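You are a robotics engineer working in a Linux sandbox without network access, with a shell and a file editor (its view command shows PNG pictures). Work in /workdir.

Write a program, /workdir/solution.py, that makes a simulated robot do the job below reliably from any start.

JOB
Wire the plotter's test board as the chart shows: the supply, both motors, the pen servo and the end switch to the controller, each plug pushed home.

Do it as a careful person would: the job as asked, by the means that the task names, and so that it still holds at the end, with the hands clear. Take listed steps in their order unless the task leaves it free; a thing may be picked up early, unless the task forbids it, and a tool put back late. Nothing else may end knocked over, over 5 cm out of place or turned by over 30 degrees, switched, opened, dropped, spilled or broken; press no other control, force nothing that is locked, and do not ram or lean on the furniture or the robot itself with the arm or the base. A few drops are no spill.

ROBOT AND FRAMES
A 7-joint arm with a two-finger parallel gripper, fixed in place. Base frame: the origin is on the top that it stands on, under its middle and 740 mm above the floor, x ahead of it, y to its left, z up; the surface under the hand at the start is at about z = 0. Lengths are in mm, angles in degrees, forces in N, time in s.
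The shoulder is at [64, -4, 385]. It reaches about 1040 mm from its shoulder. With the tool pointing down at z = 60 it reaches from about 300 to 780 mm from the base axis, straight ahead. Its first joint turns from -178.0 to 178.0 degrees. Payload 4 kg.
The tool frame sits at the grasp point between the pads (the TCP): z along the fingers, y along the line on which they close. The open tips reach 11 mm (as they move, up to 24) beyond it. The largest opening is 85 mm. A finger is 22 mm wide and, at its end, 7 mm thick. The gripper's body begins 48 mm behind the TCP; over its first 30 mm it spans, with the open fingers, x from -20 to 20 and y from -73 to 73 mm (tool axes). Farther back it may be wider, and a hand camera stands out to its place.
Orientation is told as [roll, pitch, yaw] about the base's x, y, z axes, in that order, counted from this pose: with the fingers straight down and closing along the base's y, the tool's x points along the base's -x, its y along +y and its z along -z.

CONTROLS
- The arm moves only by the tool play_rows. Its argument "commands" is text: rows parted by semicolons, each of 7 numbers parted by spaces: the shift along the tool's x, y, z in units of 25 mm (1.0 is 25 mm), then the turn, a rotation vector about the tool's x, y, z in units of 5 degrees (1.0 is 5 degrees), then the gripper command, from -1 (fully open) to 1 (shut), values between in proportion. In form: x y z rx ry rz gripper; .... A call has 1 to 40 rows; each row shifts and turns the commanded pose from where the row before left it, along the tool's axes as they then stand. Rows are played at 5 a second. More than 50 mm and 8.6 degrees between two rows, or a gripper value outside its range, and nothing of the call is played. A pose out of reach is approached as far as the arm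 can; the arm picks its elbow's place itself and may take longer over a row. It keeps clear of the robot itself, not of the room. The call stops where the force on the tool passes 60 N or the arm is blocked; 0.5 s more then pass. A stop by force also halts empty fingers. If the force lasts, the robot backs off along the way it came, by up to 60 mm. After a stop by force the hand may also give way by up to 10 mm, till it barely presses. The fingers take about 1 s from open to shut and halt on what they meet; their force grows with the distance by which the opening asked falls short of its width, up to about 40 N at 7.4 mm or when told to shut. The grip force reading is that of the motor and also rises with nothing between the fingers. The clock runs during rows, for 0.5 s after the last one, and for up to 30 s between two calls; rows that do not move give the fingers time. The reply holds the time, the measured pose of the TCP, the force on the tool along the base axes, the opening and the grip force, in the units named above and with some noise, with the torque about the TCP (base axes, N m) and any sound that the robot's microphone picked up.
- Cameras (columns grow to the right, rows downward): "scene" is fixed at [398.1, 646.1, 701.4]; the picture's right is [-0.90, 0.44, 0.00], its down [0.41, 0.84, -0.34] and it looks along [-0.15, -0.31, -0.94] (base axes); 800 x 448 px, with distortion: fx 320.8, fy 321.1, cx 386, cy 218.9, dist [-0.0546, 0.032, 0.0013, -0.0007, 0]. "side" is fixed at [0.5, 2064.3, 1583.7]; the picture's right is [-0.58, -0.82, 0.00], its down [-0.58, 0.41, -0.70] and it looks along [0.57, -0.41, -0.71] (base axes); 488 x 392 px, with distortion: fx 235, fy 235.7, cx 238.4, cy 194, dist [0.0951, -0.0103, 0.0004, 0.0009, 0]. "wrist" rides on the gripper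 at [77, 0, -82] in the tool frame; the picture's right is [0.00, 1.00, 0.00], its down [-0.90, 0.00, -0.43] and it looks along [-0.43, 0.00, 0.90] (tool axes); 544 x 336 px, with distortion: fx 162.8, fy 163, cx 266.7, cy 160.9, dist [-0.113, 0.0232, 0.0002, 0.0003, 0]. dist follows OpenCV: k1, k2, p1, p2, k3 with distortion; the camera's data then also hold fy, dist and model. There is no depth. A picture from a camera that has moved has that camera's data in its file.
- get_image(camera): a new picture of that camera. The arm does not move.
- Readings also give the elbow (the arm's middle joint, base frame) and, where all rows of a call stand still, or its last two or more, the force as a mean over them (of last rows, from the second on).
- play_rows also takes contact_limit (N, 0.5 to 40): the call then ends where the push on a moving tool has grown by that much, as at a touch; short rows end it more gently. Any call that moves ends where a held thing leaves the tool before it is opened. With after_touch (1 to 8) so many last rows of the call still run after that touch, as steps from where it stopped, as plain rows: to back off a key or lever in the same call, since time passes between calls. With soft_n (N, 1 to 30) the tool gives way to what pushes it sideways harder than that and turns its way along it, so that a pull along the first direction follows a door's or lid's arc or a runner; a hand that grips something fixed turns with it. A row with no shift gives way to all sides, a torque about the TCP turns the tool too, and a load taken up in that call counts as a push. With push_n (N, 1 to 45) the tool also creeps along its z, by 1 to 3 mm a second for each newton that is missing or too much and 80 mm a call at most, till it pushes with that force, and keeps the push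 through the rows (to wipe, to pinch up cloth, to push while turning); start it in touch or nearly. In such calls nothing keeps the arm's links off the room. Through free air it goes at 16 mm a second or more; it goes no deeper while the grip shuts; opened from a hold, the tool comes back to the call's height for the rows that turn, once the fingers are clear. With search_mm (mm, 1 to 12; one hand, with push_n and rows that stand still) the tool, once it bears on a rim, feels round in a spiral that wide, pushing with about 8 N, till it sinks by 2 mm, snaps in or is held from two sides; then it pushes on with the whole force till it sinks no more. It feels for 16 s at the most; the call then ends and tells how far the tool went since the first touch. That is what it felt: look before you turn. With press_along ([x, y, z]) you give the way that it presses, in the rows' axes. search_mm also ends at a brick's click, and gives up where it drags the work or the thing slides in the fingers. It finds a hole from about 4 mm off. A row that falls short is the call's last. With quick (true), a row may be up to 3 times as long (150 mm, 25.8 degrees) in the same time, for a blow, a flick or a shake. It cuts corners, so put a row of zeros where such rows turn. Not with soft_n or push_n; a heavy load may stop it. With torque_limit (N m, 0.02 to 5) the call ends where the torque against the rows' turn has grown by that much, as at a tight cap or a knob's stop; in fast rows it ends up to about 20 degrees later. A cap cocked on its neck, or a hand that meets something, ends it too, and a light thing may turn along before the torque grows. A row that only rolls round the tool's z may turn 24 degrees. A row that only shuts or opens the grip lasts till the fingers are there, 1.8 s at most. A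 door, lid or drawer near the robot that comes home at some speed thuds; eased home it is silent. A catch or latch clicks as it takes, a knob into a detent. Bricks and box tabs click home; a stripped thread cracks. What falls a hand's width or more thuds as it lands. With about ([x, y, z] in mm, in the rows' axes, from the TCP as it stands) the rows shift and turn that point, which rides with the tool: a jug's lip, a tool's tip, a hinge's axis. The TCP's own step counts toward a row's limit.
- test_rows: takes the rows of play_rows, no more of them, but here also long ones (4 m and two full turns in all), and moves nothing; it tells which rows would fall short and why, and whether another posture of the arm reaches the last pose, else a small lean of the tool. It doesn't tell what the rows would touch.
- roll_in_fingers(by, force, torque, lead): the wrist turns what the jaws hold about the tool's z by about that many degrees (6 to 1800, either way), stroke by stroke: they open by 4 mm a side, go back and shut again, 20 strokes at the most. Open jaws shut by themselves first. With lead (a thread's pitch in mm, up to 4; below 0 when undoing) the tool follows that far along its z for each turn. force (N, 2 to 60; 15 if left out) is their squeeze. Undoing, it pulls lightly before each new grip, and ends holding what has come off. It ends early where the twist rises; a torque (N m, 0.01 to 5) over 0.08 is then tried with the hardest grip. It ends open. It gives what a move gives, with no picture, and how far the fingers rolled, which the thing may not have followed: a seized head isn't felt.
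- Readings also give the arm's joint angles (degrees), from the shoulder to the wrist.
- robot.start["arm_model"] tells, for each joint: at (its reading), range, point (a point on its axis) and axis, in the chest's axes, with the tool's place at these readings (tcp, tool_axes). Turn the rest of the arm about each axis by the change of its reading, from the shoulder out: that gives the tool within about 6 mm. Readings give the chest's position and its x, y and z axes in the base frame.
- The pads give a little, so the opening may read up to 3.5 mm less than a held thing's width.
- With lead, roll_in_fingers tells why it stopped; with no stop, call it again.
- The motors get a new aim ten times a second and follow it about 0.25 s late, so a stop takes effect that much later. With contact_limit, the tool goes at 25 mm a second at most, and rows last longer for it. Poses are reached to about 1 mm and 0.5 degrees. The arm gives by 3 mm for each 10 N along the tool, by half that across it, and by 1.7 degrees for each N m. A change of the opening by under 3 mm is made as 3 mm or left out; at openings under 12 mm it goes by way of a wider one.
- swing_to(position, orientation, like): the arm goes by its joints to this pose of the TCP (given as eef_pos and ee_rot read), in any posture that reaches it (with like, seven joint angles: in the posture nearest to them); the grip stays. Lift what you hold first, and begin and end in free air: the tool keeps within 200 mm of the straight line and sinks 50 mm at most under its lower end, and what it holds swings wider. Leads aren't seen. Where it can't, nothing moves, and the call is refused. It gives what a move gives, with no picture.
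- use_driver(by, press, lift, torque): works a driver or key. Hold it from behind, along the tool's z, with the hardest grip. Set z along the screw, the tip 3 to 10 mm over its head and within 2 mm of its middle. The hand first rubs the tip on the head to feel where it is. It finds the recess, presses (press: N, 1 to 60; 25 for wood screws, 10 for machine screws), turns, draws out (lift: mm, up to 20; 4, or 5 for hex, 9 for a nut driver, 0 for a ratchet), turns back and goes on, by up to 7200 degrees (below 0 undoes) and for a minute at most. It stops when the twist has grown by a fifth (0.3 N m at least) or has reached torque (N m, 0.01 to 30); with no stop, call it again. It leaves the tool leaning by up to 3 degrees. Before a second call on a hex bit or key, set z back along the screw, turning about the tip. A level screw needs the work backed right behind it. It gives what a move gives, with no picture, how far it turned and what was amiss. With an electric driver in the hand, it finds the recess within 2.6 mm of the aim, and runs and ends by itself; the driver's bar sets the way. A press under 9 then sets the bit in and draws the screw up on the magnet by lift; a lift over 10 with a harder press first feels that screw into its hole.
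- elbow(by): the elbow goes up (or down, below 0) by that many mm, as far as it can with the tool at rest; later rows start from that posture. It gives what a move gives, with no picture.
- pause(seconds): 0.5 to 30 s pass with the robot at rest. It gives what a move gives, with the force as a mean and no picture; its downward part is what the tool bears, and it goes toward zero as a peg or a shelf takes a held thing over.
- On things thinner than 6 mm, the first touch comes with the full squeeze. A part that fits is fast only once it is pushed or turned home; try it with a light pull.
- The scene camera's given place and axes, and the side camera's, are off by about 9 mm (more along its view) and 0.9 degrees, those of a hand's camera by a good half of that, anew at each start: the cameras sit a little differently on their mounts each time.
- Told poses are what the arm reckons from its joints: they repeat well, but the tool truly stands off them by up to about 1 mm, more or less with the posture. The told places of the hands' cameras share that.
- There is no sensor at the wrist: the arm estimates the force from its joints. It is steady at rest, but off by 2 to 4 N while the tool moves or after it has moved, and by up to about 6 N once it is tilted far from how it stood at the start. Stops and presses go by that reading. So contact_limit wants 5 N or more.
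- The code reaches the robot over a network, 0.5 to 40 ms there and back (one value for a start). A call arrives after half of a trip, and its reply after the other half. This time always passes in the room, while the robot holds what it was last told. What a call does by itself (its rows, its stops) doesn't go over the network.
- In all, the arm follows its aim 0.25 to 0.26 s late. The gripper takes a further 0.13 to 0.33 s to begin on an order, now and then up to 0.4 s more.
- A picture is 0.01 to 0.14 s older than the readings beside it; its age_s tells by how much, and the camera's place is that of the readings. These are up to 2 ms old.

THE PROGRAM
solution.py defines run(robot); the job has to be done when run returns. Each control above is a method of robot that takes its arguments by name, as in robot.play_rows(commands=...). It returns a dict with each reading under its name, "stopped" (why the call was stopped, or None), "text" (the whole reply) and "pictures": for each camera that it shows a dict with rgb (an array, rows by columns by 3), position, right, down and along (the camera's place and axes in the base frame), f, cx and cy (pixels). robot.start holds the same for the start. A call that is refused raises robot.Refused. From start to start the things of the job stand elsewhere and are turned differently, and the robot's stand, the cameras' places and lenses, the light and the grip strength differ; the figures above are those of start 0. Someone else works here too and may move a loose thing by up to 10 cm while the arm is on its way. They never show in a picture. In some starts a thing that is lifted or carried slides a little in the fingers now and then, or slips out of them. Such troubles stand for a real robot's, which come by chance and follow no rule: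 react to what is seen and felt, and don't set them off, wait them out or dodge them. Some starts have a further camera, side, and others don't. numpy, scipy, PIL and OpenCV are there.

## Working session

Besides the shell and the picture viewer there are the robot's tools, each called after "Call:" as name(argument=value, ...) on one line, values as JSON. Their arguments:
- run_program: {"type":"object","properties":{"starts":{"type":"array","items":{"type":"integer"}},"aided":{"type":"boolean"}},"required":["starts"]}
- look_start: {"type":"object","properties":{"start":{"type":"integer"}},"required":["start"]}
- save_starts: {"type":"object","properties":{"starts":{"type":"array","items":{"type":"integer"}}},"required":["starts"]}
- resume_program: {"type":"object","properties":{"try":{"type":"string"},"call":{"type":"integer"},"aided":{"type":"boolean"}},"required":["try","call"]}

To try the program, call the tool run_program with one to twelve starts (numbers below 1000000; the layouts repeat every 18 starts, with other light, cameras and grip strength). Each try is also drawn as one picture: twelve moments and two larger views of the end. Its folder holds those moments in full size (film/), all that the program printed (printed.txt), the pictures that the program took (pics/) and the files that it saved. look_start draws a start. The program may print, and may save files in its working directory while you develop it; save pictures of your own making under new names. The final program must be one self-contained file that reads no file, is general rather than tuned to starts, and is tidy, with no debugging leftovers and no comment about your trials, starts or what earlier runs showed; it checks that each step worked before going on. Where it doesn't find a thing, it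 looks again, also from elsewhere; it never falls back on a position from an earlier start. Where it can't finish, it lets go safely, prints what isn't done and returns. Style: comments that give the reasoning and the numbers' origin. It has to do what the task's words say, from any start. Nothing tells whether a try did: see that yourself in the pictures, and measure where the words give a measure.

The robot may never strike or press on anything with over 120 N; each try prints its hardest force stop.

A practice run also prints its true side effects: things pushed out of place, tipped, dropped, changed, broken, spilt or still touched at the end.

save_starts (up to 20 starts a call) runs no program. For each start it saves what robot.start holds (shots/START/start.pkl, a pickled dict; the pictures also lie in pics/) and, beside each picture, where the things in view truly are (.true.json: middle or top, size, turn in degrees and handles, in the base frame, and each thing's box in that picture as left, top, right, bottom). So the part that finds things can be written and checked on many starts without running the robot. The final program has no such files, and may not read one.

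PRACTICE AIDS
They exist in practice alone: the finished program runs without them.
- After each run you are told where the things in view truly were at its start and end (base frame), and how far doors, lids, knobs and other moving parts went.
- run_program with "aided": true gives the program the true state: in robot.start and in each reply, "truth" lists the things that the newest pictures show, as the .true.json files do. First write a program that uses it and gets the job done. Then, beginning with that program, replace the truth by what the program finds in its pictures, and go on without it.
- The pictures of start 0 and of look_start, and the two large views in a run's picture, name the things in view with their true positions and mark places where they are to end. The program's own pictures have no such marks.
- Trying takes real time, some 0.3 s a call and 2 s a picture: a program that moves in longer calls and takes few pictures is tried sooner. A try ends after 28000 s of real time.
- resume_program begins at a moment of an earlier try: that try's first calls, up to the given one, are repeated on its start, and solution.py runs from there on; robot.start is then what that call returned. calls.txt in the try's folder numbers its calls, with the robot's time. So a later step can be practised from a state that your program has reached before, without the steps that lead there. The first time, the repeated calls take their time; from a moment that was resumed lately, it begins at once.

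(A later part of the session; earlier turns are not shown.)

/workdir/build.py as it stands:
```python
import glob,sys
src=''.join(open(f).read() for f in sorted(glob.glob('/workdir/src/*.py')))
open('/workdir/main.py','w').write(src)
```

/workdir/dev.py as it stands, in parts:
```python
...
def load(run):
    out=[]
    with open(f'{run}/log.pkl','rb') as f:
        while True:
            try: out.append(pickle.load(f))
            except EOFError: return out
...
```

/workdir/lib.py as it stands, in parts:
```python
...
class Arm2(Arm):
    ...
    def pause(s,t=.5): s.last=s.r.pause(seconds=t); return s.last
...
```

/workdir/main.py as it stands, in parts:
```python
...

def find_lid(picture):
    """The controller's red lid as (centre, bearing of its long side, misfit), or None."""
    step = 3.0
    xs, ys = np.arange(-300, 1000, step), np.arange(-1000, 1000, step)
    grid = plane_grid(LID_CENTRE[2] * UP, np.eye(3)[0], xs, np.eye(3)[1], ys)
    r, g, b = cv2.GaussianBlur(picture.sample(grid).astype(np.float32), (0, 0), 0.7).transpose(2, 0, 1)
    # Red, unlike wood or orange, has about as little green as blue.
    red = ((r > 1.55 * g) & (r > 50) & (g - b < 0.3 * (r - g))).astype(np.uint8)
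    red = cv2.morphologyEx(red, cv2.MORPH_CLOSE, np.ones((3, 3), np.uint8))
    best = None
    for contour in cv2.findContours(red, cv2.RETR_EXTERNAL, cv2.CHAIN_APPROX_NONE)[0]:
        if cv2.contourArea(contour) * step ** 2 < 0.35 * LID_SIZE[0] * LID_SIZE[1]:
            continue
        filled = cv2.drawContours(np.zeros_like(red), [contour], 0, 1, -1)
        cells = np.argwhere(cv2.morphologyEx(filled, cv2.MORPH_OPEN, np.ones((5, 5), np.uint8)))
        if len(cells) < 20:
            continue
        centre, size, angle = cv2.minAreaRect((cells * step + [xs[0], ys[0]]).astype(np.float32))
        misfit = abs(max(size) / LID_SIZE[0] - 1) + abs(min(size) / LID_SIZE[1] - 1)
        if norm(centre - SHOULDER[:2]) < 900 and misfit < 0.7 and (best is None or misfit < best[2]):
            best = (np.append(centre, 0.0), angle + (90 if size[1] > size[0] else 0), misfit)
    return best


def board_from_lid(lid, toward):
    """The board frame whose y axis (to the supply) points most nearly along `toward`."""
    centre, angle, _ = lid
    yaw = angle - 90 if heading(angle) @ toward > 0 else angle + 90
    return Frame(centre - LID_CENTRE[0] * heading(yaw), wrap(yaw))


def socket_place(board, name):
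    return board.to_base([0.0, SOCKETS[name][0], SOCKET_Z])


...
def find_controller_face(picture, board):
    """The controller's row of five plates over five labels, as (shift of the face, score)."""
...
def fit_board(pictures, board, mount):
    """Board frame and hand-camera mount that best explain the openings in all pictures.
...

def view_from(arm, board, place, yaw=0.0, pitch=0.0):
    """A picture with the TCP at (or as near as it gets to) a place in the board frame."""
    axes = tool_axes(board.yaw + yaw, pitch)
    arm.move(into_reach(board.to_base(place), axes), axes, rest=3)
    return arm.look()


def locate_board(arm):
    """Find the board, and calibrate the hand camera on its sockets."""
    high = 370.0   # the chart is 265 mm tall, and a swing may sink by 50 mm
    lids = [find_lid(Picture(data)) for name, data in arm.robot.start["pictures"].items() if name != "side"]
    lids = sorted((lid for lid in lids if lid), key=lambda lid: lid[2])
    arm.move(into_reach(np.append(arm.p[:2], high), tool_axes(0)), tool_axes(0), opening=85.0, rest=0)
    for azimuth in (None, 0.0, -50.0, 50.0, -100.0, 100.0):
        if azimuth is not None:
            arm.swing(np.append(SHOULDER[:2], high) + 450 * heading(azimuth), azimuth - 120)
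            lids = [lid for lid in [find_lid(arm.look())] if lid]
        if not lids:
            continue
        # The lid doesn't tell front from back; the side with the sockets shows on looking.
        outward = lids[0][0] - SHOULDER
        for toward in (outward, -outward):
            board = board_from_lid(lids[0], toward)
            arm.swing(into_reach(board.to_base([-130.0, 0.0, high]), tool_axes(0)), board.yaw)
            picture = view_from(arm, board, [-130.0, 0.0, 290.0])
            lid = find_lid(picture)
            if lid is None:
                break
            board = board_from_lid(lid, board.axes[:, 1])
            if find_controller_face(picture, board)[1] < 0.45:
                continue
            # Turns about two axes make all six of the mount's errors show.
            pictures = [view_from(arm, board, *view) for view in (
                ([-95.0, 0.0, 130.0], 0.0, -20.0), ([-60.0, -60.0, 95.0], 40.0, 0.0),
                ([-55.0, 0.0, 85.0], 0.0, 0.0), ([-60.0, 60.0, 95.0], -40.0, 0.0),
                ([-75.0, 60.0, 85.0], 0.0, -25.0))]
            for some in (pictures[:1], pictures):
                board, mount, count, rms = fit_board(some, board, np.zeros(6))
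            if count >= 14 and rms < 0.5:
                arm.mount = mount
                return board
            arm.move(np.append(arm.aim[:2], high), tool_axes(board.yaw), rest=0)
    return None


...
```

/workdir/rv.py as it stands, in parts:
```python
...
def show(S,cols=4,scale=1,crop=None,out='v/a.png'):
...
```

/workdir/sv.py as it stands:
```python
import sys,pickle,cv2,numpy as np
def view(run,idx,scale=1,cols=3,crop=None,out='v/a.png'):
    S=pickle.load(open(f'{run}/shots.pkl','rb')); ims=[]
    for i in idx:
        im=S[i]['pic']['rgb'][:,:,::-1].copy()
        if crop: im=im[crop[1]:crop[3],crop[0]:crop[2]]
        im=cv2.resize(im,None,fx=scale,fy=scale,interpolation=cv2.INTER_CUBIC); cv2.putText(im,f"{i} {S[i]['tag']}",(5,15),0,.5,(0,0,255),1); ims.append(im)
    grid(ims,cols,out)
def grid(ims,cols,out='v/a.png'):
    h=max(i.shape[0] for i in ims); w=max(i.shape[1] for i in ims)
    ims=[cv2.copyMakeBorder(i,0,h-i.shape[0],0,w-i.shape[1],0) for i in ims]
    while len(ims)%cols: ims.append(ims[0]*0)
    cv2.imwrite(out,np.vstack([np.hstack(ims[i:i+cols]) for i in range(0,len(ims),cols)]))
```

View /workdir/v/a.png

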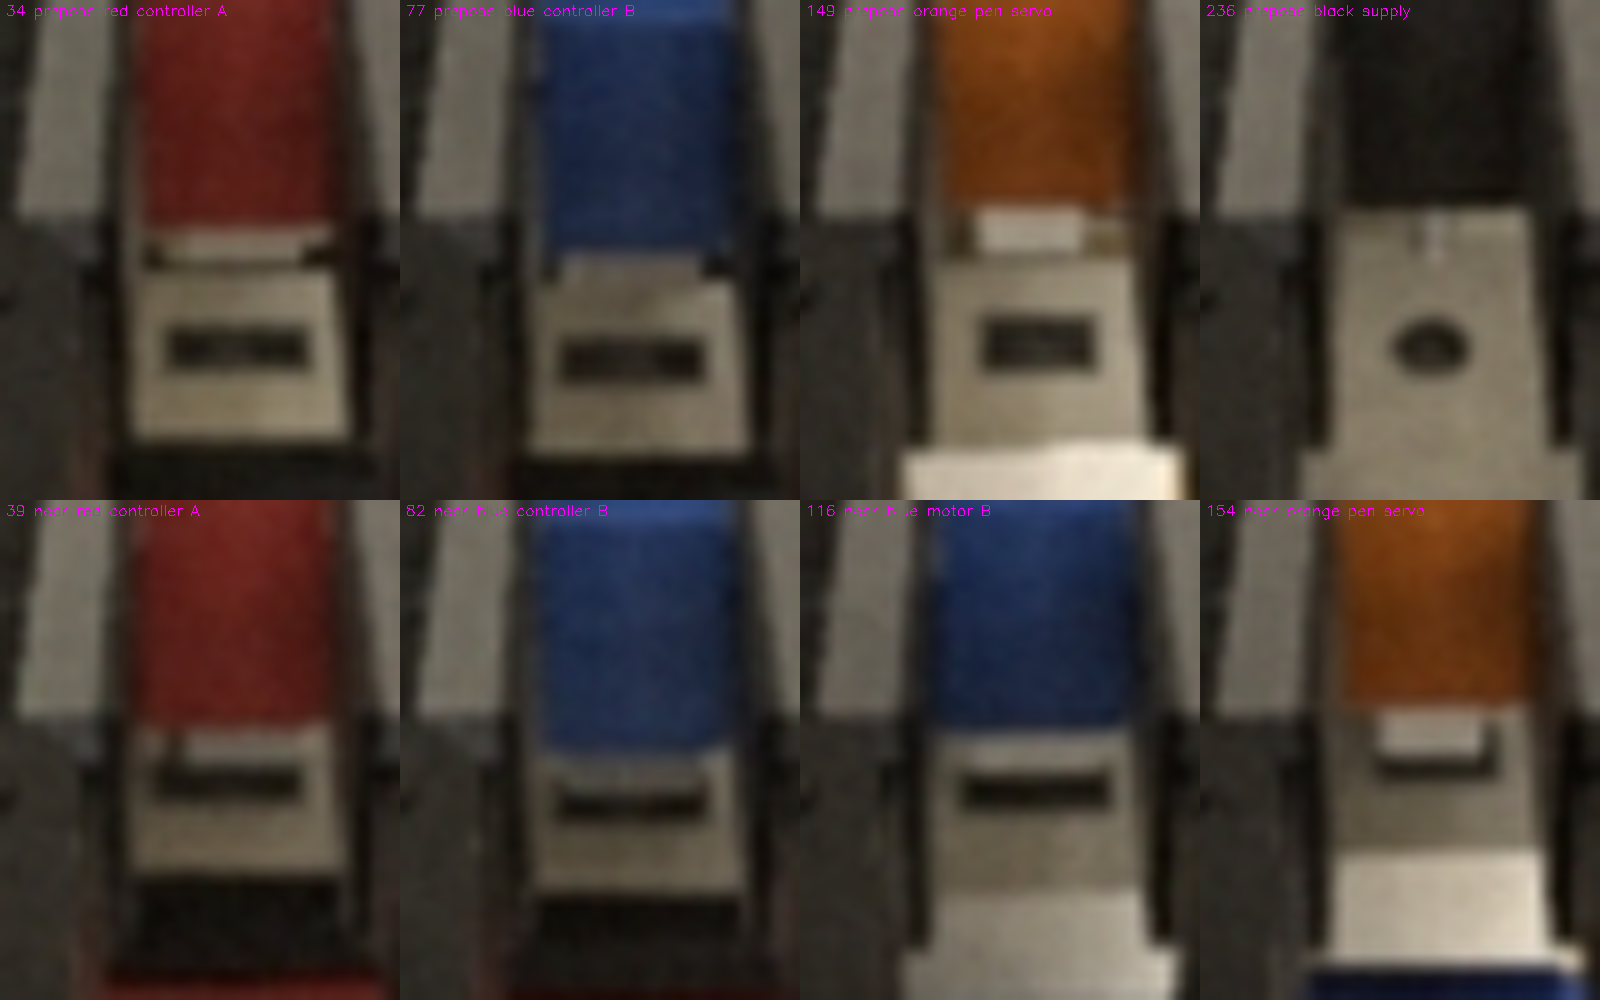

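```bash
cd /workdir && mkdir -p old && cp -r src old/src1 && cp main.py old/main1.py && cat > src/a_core.py <<'EOF'
import itertools
from collections import namedtuple

import cv2
import numpy as np
from scipy.optimize import least_squares
from scipy.spatial.transform import Rotation

X, Y, UP = np.eye(3)

# Board frame: origin on the bench under the controller's middle socket, x into the sockets,
# y along the board toward the supply, z up. Sizes were triangulated with the hand camera.
SOCKET_Z = 42.3
Socket = namedtuple("Socket", "y width height is_round")   # of the dark opening
SOCKETS = {
    "supply": Socket(270.0, 7.5, 7.5, True),
    "motor A": Socket(165.0, 14.0, 7.5, False),
    "controller POWER": Socket(80.0, 7.5, 7.5, True),
    "controller A": Socket(40.0, 14.0, 7.5, False),
    "controller B": Socket(0.0, 14.0, 7.5, False),
    "controller PEN": Socket(-40.0, 12.0, 8.0, False),
    "controller STOP": Socket(-80.0, 9.5, 9.0, False),
    "motor B": Socket(-155.0, 14.0, 7.5, False),
    "pen servo": Socket(-225.0, 12.0, 8.0, False),
    "end switch": Socket(-295.0, 9.5, 9.0, False),
}
# What the chart shows; of each lead's two sockets, the one with the lower y comes first.
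WIRING = {
    "green": ("end switch", "controller STOP"),
    "orange": ("pen servo", "controller PEN"),
    "blue": ("motor B", "controller B"),
    "red": ("controller A", "motor A"),
    "black": ("controller POWER", "supply"),
}
LID_CENTRE = np.array([35.0, 0.0, 61.0])   # the controller's red lid
LID_SIZE = (200.0, 62.0)

CAMERA_PLACE = np.array([77.2, 0.0, -82.0])   # the hand camera in the tool frame, as told
CAMERA_TILT = 25.5
SHOULDER = np.array([60.0, 0.0, 385.0])       # from the arm's model, like the next two
WRIST_TO_TCP = 309.5
REACH = (258.0, 726.0)   # shoulder to wrist: 243 at the elbow's limit, 735 stretched, less a margin


# ---------------------------------------------------------------- geometry, camera and arm

def turn(axis, degrees):
    return Rotation.from_euler(axis, degrees, degrees=True).as_matrix()


def tool_axes(attitude):
    """The tool's axes for (yaw, pitch, roll); at zero the fingers point down and the camera is at -x."""
    return turn("ZYX", attitude) @ np.diag([-1.0, 1.0, -1.0])


def heading(yaw):
    return np.array([np.cos(np.radians(yaw)), np.sin(np.radians(yaw)), 0.0])


def bearing(v):
    return float(np.degrees(np.arctan2(v[1], v[0])))


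def wrap(degrees):
    return (degrees + 180.0) % 360.0 - 180.0


def norm(v):
    return float(np.linalg.norm(v))


def at_height(p, z):
    return np.array([p[0], p[1], z], float)


def plane_grid(origin, a_axis, a_values, b_axis, b_values):
    """Points of a plane: rows follow the a axis, columns the b axis."""
    return origin + a_values[:, None, None] * a_axis + b_values[None, :, None] * b_axis


class Frame:
    """An upright frame on the bench: an origin and a yaw."""

    def __init__(self, origin=(0, 0, 0), yaw=0.0):
        self.origin, self.yaw = np.array(origin, float), float(yaw)
        self.axes = turn("z", yaw)

    def to_base(self, p):
        return np.asarray(p, float) @ self.axes.T + self.origin

    def from_base(self, p):
        return (np.asarray(p, float) - self.origin) @ self.axes


class Picture:
    """A picture with its camera in some frame. `mount` corrects the told place (mm) and axes (mrad)."""

    def __init__(self, data, mount=np.zeros(6), frame=Frame()):
        self.rgb = np.asarray(data["rgb"])
        self.f = np.array([data["f"], data.get("fy", data["f"])], float)
        self.c = np.array([data["cx"], data["cy"]], float)
        self.dist = np.zeros(5)
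        if data.get("dist") is not None:
            self.dist[:len(data["dist"])] = data["dist"]
        u, _, v = np.linalg.svd(np.array([data["right"], data["down"], data["along"]], float).T)
        self.told_axes, self.told_place = frame.axes.T @ u @ v, frame.from_base(data["position"])
        self.set_mount(mount)

    def set_mount(self, mount):
        self.place = self.told_place + self.told_axes @ mount[:3]
        self.axes = self.told_axes @ Rotation.from_rotvec(mount[3:] / 1000).as_matrix()

    def tool(self):
        """The TCP and the tool's axes when the hand camera took this picture."""
        axes = self.told_axes @ turn("z", -90) @ turn("y", CAMERA_TILT)
        return self.told_place - axes @ CAMERA_PLACE, axes

    def project(self, points):
        """The pixels of points; far outside the picture for what the lens can't see."""
        q = (np.asarray(points, float) - self.place) @ self.axes
        depth = np.maximum(q[..., 2], 1e-3)
        x, y = q[..., 0] / depth, q[..., 1] / depth
        r2 = np.minimum(x * x + y * y, 25.0)
        k1, k2, p1, p2, k3 = self.dist
        k = 1 + r2 * (k1 + r2 * (k2 + r2 * k3))
        uv = np.stack([x * k + 2 * p1 * x * y + p2 * (r2 + 2 * x * x),
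                       y * k + 2 * p2 * x * y + p1 * (r2 + 2 * y * y)], -1) * self.f + self.c
        return np.where(((q[..., 2] > 5) & (r2 < 5.0))[..., None], uv, -1e4)

    def sees(self, points, border=2):
        uv = self.project(points)
        return ((uv >= border) & (uv <= np.array(self.rgb.shape[1::-1]) - 1 - border)).all(-1)

    def sample(self, points, image=None, how=cv2.INTER_LINEAR):
        """What the picture, or an image made from it, shows at a 2-D array of points."""
        uv = self.project(points).astype(np.float32)
        return cv2.remap(self.rgb if image is None else image, uv[..., 0], uv[..., 1], how)


class Arm:
    """Absolute moves on top of the relative rows, in a frame of one's choice.

    Yaws aren't wrapped: a move turns through their difference, which keeps the last joint in its range."""

    def __init__(self, robot):
        self.robot = robot
        self.state = robot.start
        self.opening = self.width
        self.mount = np.zeros(6)
        self.heard = []
        self.enter(Frame())

    def enter(self, frame):
        self.frame, self.shoulder = frame, frame.from_base(SHOULDER)
        self.aim_attitude = np.zeros(3)
        self.resync()

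    @property
    def p(self):
        return self.frame.from_base(self.state["eef_pos"])

    @property
    def attitude(self):
        roll, pitch, yaw = self.state["ee_rot"]
        return np.array([self.aim_attitude[0] + wrap(yaw - self.frame.yaw - self.aim_attitude[0]), pitch, roll])

    @property
    def force(self):
        return np.array(self.state.get("mean force", self.state["force"]), float) @ self.frame.axes

    @property
    def width(self):
        return float(self.state["gripper_width"])

    def resync(self):
        """Count later moves from the measured pose: right after a stop, and at rest in free air."""
        self.aim, self.aim_attitude = self.p, self.attitude

    def note(self, reply):
        self.state = reply
        if reply.get("heard"):
            self.heard.append(str(reply["heard"]))
        return reply

    def wrist(self, p, attitude):
        """The wrist as seen from the shoulder."""
        return p - WRIST_TO_TCP * tool_axes(attitude)[:, 2] - self.shoulder

    def margin(self, p, attitude):
        """How many mm the wrist stays inside the shell that the arm can reach."""
        d = np.linalg.norm(self.wrist(p, attitude), axis=-1)
        return np.minimum(d - REACH[0], REACH[1] - d)

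    def into_reach(self, p, attitude, margin=8.0):
        """The nearest place at the same height that leaves that margin."""
        w = self.wrist(np.array(p, float), attitude)
        low, high = (np.sqrt(max(d * d - w[2] ** 2, 1.0)) for d in (REACH[0] + margin, REACH[1] - margin))
        return p + at_height(w * (np.clip(norm(w[:2]), low, high) / norm(w[:2]) - 1), 0)

    def last_joint(self, p, attitude):
        """About where the last joint stands, if it is mid-range with the tool at yaw 0."""
        return wrap(180 - bearing(self.wrist(p, attitude))) + attitude[0]

    def play(self, rows, **options):
        grip = float(np.clip(1 - self.opening / 42.5, -1, 1))
        text = "; ".join(" ".join(f"{v:.5f}" for v in (*row, grip)) for row in rows)
        reply = self.note(self.robot.play_rows(commands=text, **options))
        return not reply["stopped"] and "out of reach" not in reply["text"]

    def move(self, p=None, attitude=None, opening=None, step=35.0, rest=2, **options):
        """Go in rows of at most `step` mm, straight as far as the reach allows, then rest for some rows.

        True unless the move was stopped."""
        p = self.aim if p is None else np.array(p, float)
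        attitude = self.aim_attitude if attitude is None else np.array(attitude, float)
        self.opening = self.opening if opening is None else opening
        margin = min(0.0, self.margin(self.aim, self.aim_attitude), self.margin(p, attitude)) - 1.0
        n = int(max(1, np.ceil(norm(p - self.aim) / step), np.ceil(abs(attitude - self.aim_attitude).sum() / 8)))
        here, axes, rows = self.aim, tool_axes(self.aim_attitude), []
        for share in np.arange(1, n + 1) / n:
            between = self.aim_attitude + (attitude - self.aim_attitude) * share
            there = self.into_reach(self.aim + (p - self.aim) * share, between, margin)
            swing = Rotation.from_matrix(axes.T @ tool_axes(between)).as_rotvec()
            parts = int(norm(there - here) // 48) + 1   # a row may be 50 mm long
            for _ in range(parts):
                rows.append([*((there - here) @ axes / parts / 25), *(np.degrees(swing) / parts / 5)])
                axes = axes @ Rotation.from_rotvec(swing / parts).as_matrix()
            here = there
        rows += [[0.0] * 6] * rest
        self.aim, self.aim_attitude = p, (self.aim_attitude + attitude) / 2
        if all(self.play(rows[i:i + 40], **options) for i in range(0, len(rows), 40)):
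            self.aim_attitude = attitude
            return True
        self.resync()
        return False

    def rise_to(self, z, opening=None):
        if self.aim[2] < z - 1:
            self.move(self.into_reach(at_height(self.aim, z), self.aim_attitude, -6), opening=opening, rest=0)

    def settle_at(self, p, attitude):
        """A move in free air, repeated while the servo's error is over 0.3 mm or 0.4 degrees."""
        for _ in range(3):
            self.move(p, attitude)
            self.resync()
            if norm(self.p - p) < 0.3 and abs(self.attitude - attitude).max() < 0.4:
                break

    def swing(self, p, yaw):
        """In the base frame, to a pose with the tool down, the elbow up and the last joint mid-range."""
        azimuth = bearing(p - SHOULDER)
        like = [azimuth, 35.0, 0.0, 85.0, 0.0, 60.0, wrap(180 + yaw - azimuth)]
        try:
            self.note(self.robot.swing_to(position=[float(v) for v in p],
                                          orientation=[0.0, 0.0, wrap(yaw)], like=like))
            self.note(self.robot.pause(seconds=0.5))
        except self.robot.Refused:
            by = like[6] - self.state["joint angles"][6] + azimuth - bearing(self.p - SHOULDER)
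            self.move(p, [yaw + 360 * round((self.attitude[0] + by - yaw) / 360), 0, 0])
        self.aim_attitude = np.array([yaw, 0.0, 0.0])
        self.resync()

    def look(self):
        return Picture(self.robot.get_image(camera="wrist")["pictures"]["wrist"], self.mount, self.frame)

    def look_from(self, p, attitude, opening=None):
        """A picture from a pose in free air, or from as near to it as the arm gets."""
        self.move(self.into_reach(p, attitude), attitude, opening, rest=3)
        self.resync()
        return self.look()
EOF
python3 - <<'EOF'
s=open('/workdir/src/b_board.py').read()
s=s.replace('\n\ndef find_lid','\n\n# ---------------------------------------------------------------- finding the board\n\ndef find_lid',1)
s=s.replace("np.eye(3)[0], xs, np.eye(3)[1], ys","X, xs, Y, ys")
s=s.replace("SOCKETS[name][0], SOCKET_Z","SOCKETS[name].y, SOCKET_Z")
i=s.index('def view_from')
s=s[:i]+'''def locate_board(arm):
    """Find the board and calibrate the hand camera on its sockets; None if it isn't found."""
    high = 370.0   # the chart is 265 mm tall, and a swing may sink by 50 mm
    lids = [find_lid(Picture(data)) for name, data in arm.robot.start["pictures"].items() if name != "side"]
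    lids = sorted((lid for lid in lids if lid), key=lambda lid: lid[2])
    arm.rise_to(high, opening=85.0)
    for azimuth in (None, 0.0, -50.0, 50.0, -100.0, 100.0):
        if azimuth is not None:
            arm.swing(at_height(SHOULDER + 450 * heading(azimuth), high), azimuth - 120)
            lids = [lid for lid in [find_lid(arm.look())] if lid]
        if not lids:
            continue
        # The lid doesn't tell front from back; the side with the sockets shows on looking.
        outward = lids[0][0] - SHOULDER
        for toward in (outward, -outward):
            board = board_from_lid(lids[0], toward)
            yaw = board.yaw
            arm.swing(arm.into_reach(board.to_base([-130, 0, high]), [yaw, 0, 0]), yaw)
            picture = arm.look_from(board.to_base([-130, 0, 290]), [yaw, 0, 0])
            lid = find_lid(picture)
            if lid is not None:
                board = board_from_lid(lid, board.axes[:, 1])
                yaw += wrap(board.yaw - yaw)
            if lid is not None and find_controller_face(picture, board)[1] > 0.45:
                # Turns about two axes make all six of the mount's errors show.
                pictures = [arm.look_from(board.to_base(p), [yaw + by, pitch, 0]) for p, by, pitch in (
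                    ([-95, 0, 130], 0, -20), ([-60, -60, 95], 40, 0), ([-55, 0, 85], 0, 0),
                    ([-60, 60, 95], -40, 0), ([-75, 60, 85], 0, -25))]
                for some in (pictures[:1], pictures):
                    board, mount, count, rms = fit_board(some, board, np.zeros(6))
                if count >= 14 and rms < 0.5:
                    arm.mount = mount
                    return board
            arm.rise_to(high)
    return None
'''
open('/workdir/src/b_board.py','w').write(s)
EOF
cat > src/c_plugs.py <<'EOF'


# ---------------------------------------------------------------- seeing leads and plugs

# Hue in degrees, after the bench has been made grey; black is told by its darkness.
HUES = {"red": 2.0, "orange": 29.0, "green": 140.0, "blue": 223.0}
BODY = np.array([26.0, 16.0, 13.0])   # a plug's body: length, width, height
NOSE = {colour: 9.0 if colour == "black" else 8.0 for colour in WIRING}
TIP = 24.0       # how far the nearly shut finger tips reach beyond the TCP
EDGE = -280.0    # x of the bench's front edge


def box(x, y, z):
    return np.array(list(itertools.product(x, y, z)), float)


def rod(x0, r0, x1, r1):
    angles = np.radians(np.arange(0, 360, 45))
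    return np.array([[x, r * np.cos(a), r * np.sin(a)] for x, r in ((x0, r0), (x1, r1)) for a in angles])


# Convex parts of a plug about the body's middle, nose toward +x: the body (less 0.3 mm
# for its rounded edges), the strain relief and the first stretch of cable.
PLUG_PARTS = (box(*((-s, s) for s in BODY / 2 - 0.3)), rod(-13, 3.6, -22, 2.5), rod(-22, 2.0, -30, 2.0))


def hand_parts(opening):
    """Convex parts of the gripper in the tool frame, a little oversize."""
    parts = [box((-40, 40), (-45, 45), (-110, -46))]
    tip = TIP - 13 * (opening / 85) ** 3
    for side in (-1, 1):
        inner = side * opening / 2
        parts.append(box((-11.5, 11.5), (inner, inner + side * 8), (tip - 38, tip + 0.5)))
        parts.append(np.r_[box((-14, 14), (inner + side * 6, inner + side * 13), (tip - 12,)),
                           box((-14, 14), (inner + side * 2, inner + side * 22), (tip - 38,))])
        parts.append(np.r_[box((-20, 20), (inner, inner + side * 27), (tip - 37,)),
                           box((-20, 20), (side * 5, side * 55 + inner / 2), (-60,))])
    return parts


def draw_hull(mask, picture, points):
    """Mark the outline of a convex solid; its points are joined by pieces, as the lens bends lines."""
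    i, j = np.triu_indices(len(points), 1)
    share = np.linspace(0, 1, 7)[:, None, None]
    uv = picture.project(points[i] * share + points[j] * (1 - share)).reshape(-1, 2)
    uv = uv[uv[:, 0] > -5e3]
    if len(uv) > 2:
        cv2.fillConvexPoly(mask, cv2.convexHull(np.round(uv * 8).astype(np.int32)), 1, shift=3)


class Plug:
    """A plug's pose: its body's middle, the way its nose points, and how far that dips."""

    def __init__(self, colour, centre, yaw, pitch=0.0):
        self.colour, self.centre, self.yaw, self.pitch = colour, np.array(centre, float), wrap(yaw), pitch
        self.axes = turn("ZY", [yaw, pitch])
        self.score = 0.0   # how well it fits the picture that it was found in, from -1 to 1

    def point(self, p):
        return np.asarray(p, float) @ self.axes.T + self.centre


class View:
    """A hand-camera picture in the board frame, sorted into colours: per lead, each pixel's share from 0 to 1."""

    def __init__(self, picture, opening):
        self.picture = picture
        tcp, axes = picture.tool()
        hand, board = np.zeros((2, *picture.rgb.shape[:2]), np.uint8)
        for part in hand_parts(opening):
            draw_hull(hand, picture, part @ axes.T + tcp)
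        for y in range(-340, 330, 67):
            draw_hull(board, picture, box((-6, 400), (y, y + 67), (0, 14)))
            draw_hull(board, picture, box((0, 400), (y, y + 67), (14, 90)))
        self.hand = cv2.dilate(hand, np.ones((3, 3), np.uint8))
        self.hidden = self.hand | cv2.dilate(board, np.ones((3, 3), np.uint8))

        bench = plane_grid(0, X, np.arange(-220.0, -10, 4), Y, np.arange(-400.0, 400, 4))
        samples = picture.sample(bench)[self.shows(bench)]
        samples = samples if len(samples) > 50 else picture.rgb[self.hand == 0]
        grey = np.maximum(np.median(samples, axis=0), 1).astype(np.float32)
        balanced = cv2.GaussianBlur(picture.rgb.astype(np.float32), (0, 0), 0.5) / grey
        hue, saturation, value = cv2.cvtColor(balanced, cv2.COLOR_RGB2HSV).transpose(2, 0, 1)
        # Plugs have a saturation of 0.55 to 0.8; the bench and its shadows stay under 0.12.
        tint = np.clip((saturation - 0.1) / 0.42, 0, 1) * np.clip((saturation * value - 0.05) / 0.07, 0, 1)
        self.share = {colour: tint * (abs(wrap(hue - at)) < (13.5 if at < 90 else 35))
                      for colour, at in HUES.items()}
        # Black plugs are 0.2 to 0.45 times as bright as the bench around them.
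        around = cv2.morphologyEx(np.minimum(value, 1.15), cv2.MORPH_CLOSE, np.ones((41, 41), np.uint8))
        dark = np.clip((0.78 - value / np.maximum(around, 0.5)) / 0.38, 0, 1)
        self.share["black"] = dark * np.clip(1 - 2 * tint, 0, 1)

    def shows(self, points):
        """Which of these points are in the picture, with neither hand nor board there."""
        return self.picture.sees(points, 4) & (self.picture.sample(points, self.hidden) == 0)

    def evidence(self, colour, masked=True):
        """+0.5 where the colour shows, -0.5 on bare bench, about 0 where something else may cover it."""
        others = np.clip(sum(self.share[c] for c in HUES if c != colour), 0, 1)
        if colour != "black":
            others = np.maximum(others, np.clip(2 * self.share["black"] - 1, 0, 1))
        if not masked:
            return (self.share[colour] - 0.5).astype(np.float32)
        return ((self.share[colour] - 0.5 + 0.4 * others) * (self.hidden == 0)).astype(np.float32)


def outline_distance(uv, u, v):
    """Signed distance (px, below 0 inside) of pixels to the convex outline of some picture points."""
    hull = cv2.convexHull(uv.astype(np.float32))[:, 0].astype(float)
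    if len(hull) < 3:
        return np.full(np.broadcast(u, v).shape, 1e3)
    edge = np.roll(hull, -1, 0) - hull
    n = np.c_[edge[:, 1], -edge[:, 0]] / np.hypot(*edge.T)[:, None]
    return (u[..., None] * n[:, 0] + v[..., None] * n[:, 1] - (hull * n).sum(1)).max(-1)


def silhouette(picture, plug, swell=0.0):
    """A plug's soft silhouette, `swell` px oversize, as (window, shares); None unless all in the picture."""
    uvs = [picture.project(plug.point(part)) for part in PLUG_PARTS]
    every, size = np.concatenate(uvs), np.array(picture.rgb.shape[1::-1])
    if every.min() < 0 or (every.max(0) > size - 1).any():
        return None
    low = np.maximum(np.floor(every.min(0) - swell).astype(int) - 2, 0)
    high = np.minimum(np.ceil(every.max(0) + swell).astype(int) + 3, size)
    u, v = np.arange(low[0], high[0], dtype=float)[None, :], np.arange(low[1], high[1], dtype=float)[:, None]
    distance = np.min([outline_distance(uv, u, v) for uv in uvs], axis=0)
    return np.s_[low[1]:high[1], low[0]:high[0]], np.clip(0.5 - (distance - swell) / 2.0, 0, 1)


def agreement(picture, evidence, plug):
    """How well a plug's silhouette covers its colour, in pixels; also sets the plug's score."""
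    shown = silhouette(picture, plug)
    if shown is None:
        return -1e3
    total = float((evidence[shown[0]] * shown[1]).sum())
    plug.score = 2 * total / (float(shown[1].sum()) + 1)
    return total


def climb(function, start, steps, rounds):
    """Pattern search for a maximum, halving the steps each round."""
    x, steps = np.array(start, float), np.array(steps, float)
    best = function(x)
    for _ in range(rounds):
        for _ in range(10):
            before = best
            for i, sign in itertools.product(range(len(x)), (1, -1)):
                trial = x.copy()
                trial[i] += sign * steps[i]
                value = function(trial)
                if value > best:
                    x, best = trial, value
            if best == before:
                break
        steps /= 2
    return x, best


def cable_behind(picture, evidence, plug):
    """The mean evidence (0 to 1) on the best of a fan of 35 mm arcs out of a lying plug's tail."""
    along, bend = np.meshgrid(np.arange(0.0, 36, 2), np.linspace(-0.025, 0.025, 15))
    arcs = np.stack([-24 - along, bend * along ** 2, -0.1 * along], -1)
    return float(picture.sample(plug.point(arcs), evidence).mean(1).max()) + 0.5


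def fit_lying(picture, evidence, colour, near):
    """The plug lying flat on the bench near a place that fits the picture best."""
    def plug_at(x):
        return Plug(colour, [x[0], x[1], BODY[2] / 2], x[2])

    def fit(x):
        return agreement(picture, evidence, plug_at(x))

    yaws = sorted(range(0, 360, 20), key=lambda yaw: -fit([near[0], near[1], yaw]))
    starts = [yaws[0], yaws[0] + 180, next(y for y in yaws if 30 < (y - yaws[0]) % 180 < 150)]
    fits = [climb(fit, [near[0], near[1], yaw], [2, 2, 10], 2) for yaw in starts]
    # The body looks alike from both ends; the cable tells them apart.
    x, _ = max(fits, key=lambda f: f[1] * (1 + 0.4 * cable_behind(picture, evidence, plug_at(f[0]))))
    plug = plug_at(climb(fit, x, [0.5, 0.5, 2], 2)[0])
    agreement(picture, evidence, plug)
    return plug


def find_plugs(view, colour, low, high):
    """The plugs of a colour that lie on the bench between two corners (x, y), best first."""
    picture, evidence = view.picture, view.evidence(colour)
    grid = plane_grid(BODY[2] / 2 * UP, X, np.arange(low[0] - 30, high[0] + 30, 1.5),
                      Y, np.arange(low[1] - 30, high[1] + 30, 1.5))
    allowed = view.shows(grid) & (grid[..., :2] > low).all(-1) & (grid[..., :2] < high).all(-1)
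    disc = cv2.getStructuringElement(cv2.MORPH_ELLIPSE, (11, 11)).astype(np.float32)
    plugs = []
    for _ in range(6):
        flat = picture.sample(grid, evidence)
        # A body fills a 16 mm disc and a cable doesn't; a wide patch of the colour is no plug.
        blob = cv2.filter2D(flat, -1, disc / disc.sum()) * (allowed & (cv2.blur(flat, (41, 41)) < 0.05))
        at = np.unravel_index(blob.argmax(), blob.shape)
        if blob[at] < 0.1:
            break
        plug = fit_lying(picture, evidence, colour, grid[at])
        allowed &= np.linalg.norm(grid - grid[at], axis=-1) > 9
        if plug.score > 0.35:
            plugs.append(plug)
            window, shares = silhouette(picture, plug)
            evidence[window] = np.where(shares > 0.2, np.minimum(evidence[window], -0.1), evidence[window])
    return sorted(plugs, key=lambda plug: -plug.score)


def fit_held(view, expected):
    """The plug between the fingers, allowing for a shift along and across it and a dip of its nose."""
    evidence = view.evidence(expected.colour, masked=False)

    def plug_at(x):
        return Plug(expected.colour, expected.point([x[0], x[1], 0]), expected.yaw, expected.pitch + x[2])

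    def fit(x):   # the light penalty holds the fit still where a dark plug has a dark background
        return agreement(view.picture, evidence, plug_at(x)) - 0.15 * (x[0] ** 2 + x[1] ** 2 + (x[2] / 3) ** 2)

    plug = plug_at(climb(fit, [0, 0, 0], [1.6, 0.8, 4], 4)[0])
    agreement(view.picture, evidence, plug)
    return plug
EOF
python3 build.py && cat > data.py <<'EOF'
import glob,pickle,dev,numpy as np,cv2
from main import *
from sv import grid
RUNS={int(r.split('start')[1]):r for r in sorted(glob.glob('/workdir/runs/00[67]_start*'))}
def tplugs(tr,b):
    out=[]
    if isinstance(tr,dict): tr=tr['things']
    for t in tr or []:
        if 'plug' in t['name']:
            c=t['name'].split()[0]; yaw=t['yaw']+90-b.yaw
            g=Plug(c,b.from_base(t['centre'])-NOSE[c]/2*heading(yaw),yaw); g.t=t; out.append(g)
    return out
def survey(s):
    o,y,m=pickle.load(open(RUNS[s]+'/cal.pkl','rb')); L=dev.load(RUNS[s]); b=Frame(o,y)
    im=[r for n,k,r in L if n=='get_image']
    T={}
    for n,k,r in L:
        for g in tplugs(r.get('truth'),b): T[(g.colour,tuple(g.centre.round()))]=g
    return b,[Picture(r['pictures']['wrist'],m,b) for r in im[-6:]],list(T.values())
def ortho(p,z=7,s=1.,x=(30,-330),y=(420,-420),im=None):
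    o=p.sample(plane_grid(z*UP,X,np.arange(x[0],x[1],-s),Y,np.arange(y[0],y[1],-s)),im)
    return o[:,:,::-1].copy() if im is None else o
EOF
cat > tdet.py <<'EOF'
from data import *
import time
E=[[],[]]; t0=time.time(); n=0
for s in RUNS:
    b,P,T=survey(s); seen=set()
    for k,p in enumerate(P):
        v=View(p,85.); n+=1
        lo,hi=((EDGE,-40),(-5,480)) if k==0 else ((EDGE,-480),(-5,40)) if k==1 else ((-230,p.place[1]-100),(-30,p.place[1]+100))
        for c in WIRING:
            for g in find_plugs(v,c,lo,hi):
                d,i,t=min([(norm((t.centre-g.centre)[:2]),i,t) for i,t in enumerate(T) if t.colour==c],key=lambda a:a[0]); dy=wrap(g.yaw-t.yaw)
                if k<2: seen.add(i)
                if d>4 or abs(dy)>8: print(s,k,c,'score %.2f d %.1f dyaw %.0f'%(g.score,d,dy),g.centre.round(),p.project(g.centre).round())
                else: E[k>=2].append((g.score,d,dy,c=='black'))
    if len(seen)<10: print(s,'missed',[T[i].colour for i in range(len(T)) if i not in seen])
for e in E: e=np.array(e); print(len(e),np.percentile(np.abs(e[:,:3]),[0,5,50,95,100],axis=0).T.round(2).tolist())
print((time.time()-t0)/n)
EOF
python3 tdet.py
```

```text
10 missed ['black']
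187 [[0.35, 0.41, 0.73, 0.86, 0.93], [0.11, 0.49, 1.37, 2.49, 3.28], [0.01, 0.03, 0.99, 3.06, 5.08]]
215 [[0.37, 0.59, 0.85, 0.93, 0.95], [0.03, 0.31, 1.11, 2.31, 3.64], [0.01, 0.01, 0.87, 2.08, 3.1]]
0.7579474672675133
```

```bash
cd /workdir && cat > t2.py <<'EOF'
from data import *
ims=[]
for s in RUNS:
    b,P,T=survey(s)
    for k in (0,1):
        v=View(P[k],85.)
        for t in T:
            if (t.centre[1]>0)!=(k==0): continue
            f=fit_lying(P[k],v.evidence(t.colour),t.colour,t.centre)
            if f.score<0.5:
                u,w=P[k].project(t.centre).astype(int); sl=np.s_[max(w-22,0):w+22,max(u-22,0):u+22]
                a=cv2.resize(P[k].rgb[sl][:,:,::-1],None,fx=4,fy=4,interpolation=cv2.INTER_CUBIC); e=cv2.resize(cv2.cvtColor(((v.evidence(t.colour)[sl]+.5)*255).clip(0,255).astype(np.uint8),cv2.COLOR_GRAY2BGR),None,fx=4,fy=4)
                im=np.vstack([a,e]); cv2.putText(im,f'{s} {f.score:.2f} y{t.centre[1]:.0f}',(2,14),0,.5,(255,0,255),1); ims.append(im)
grid(ims[:20],10)
print(len(ims))
EOF
python3 t2.py
```

```text
19
```

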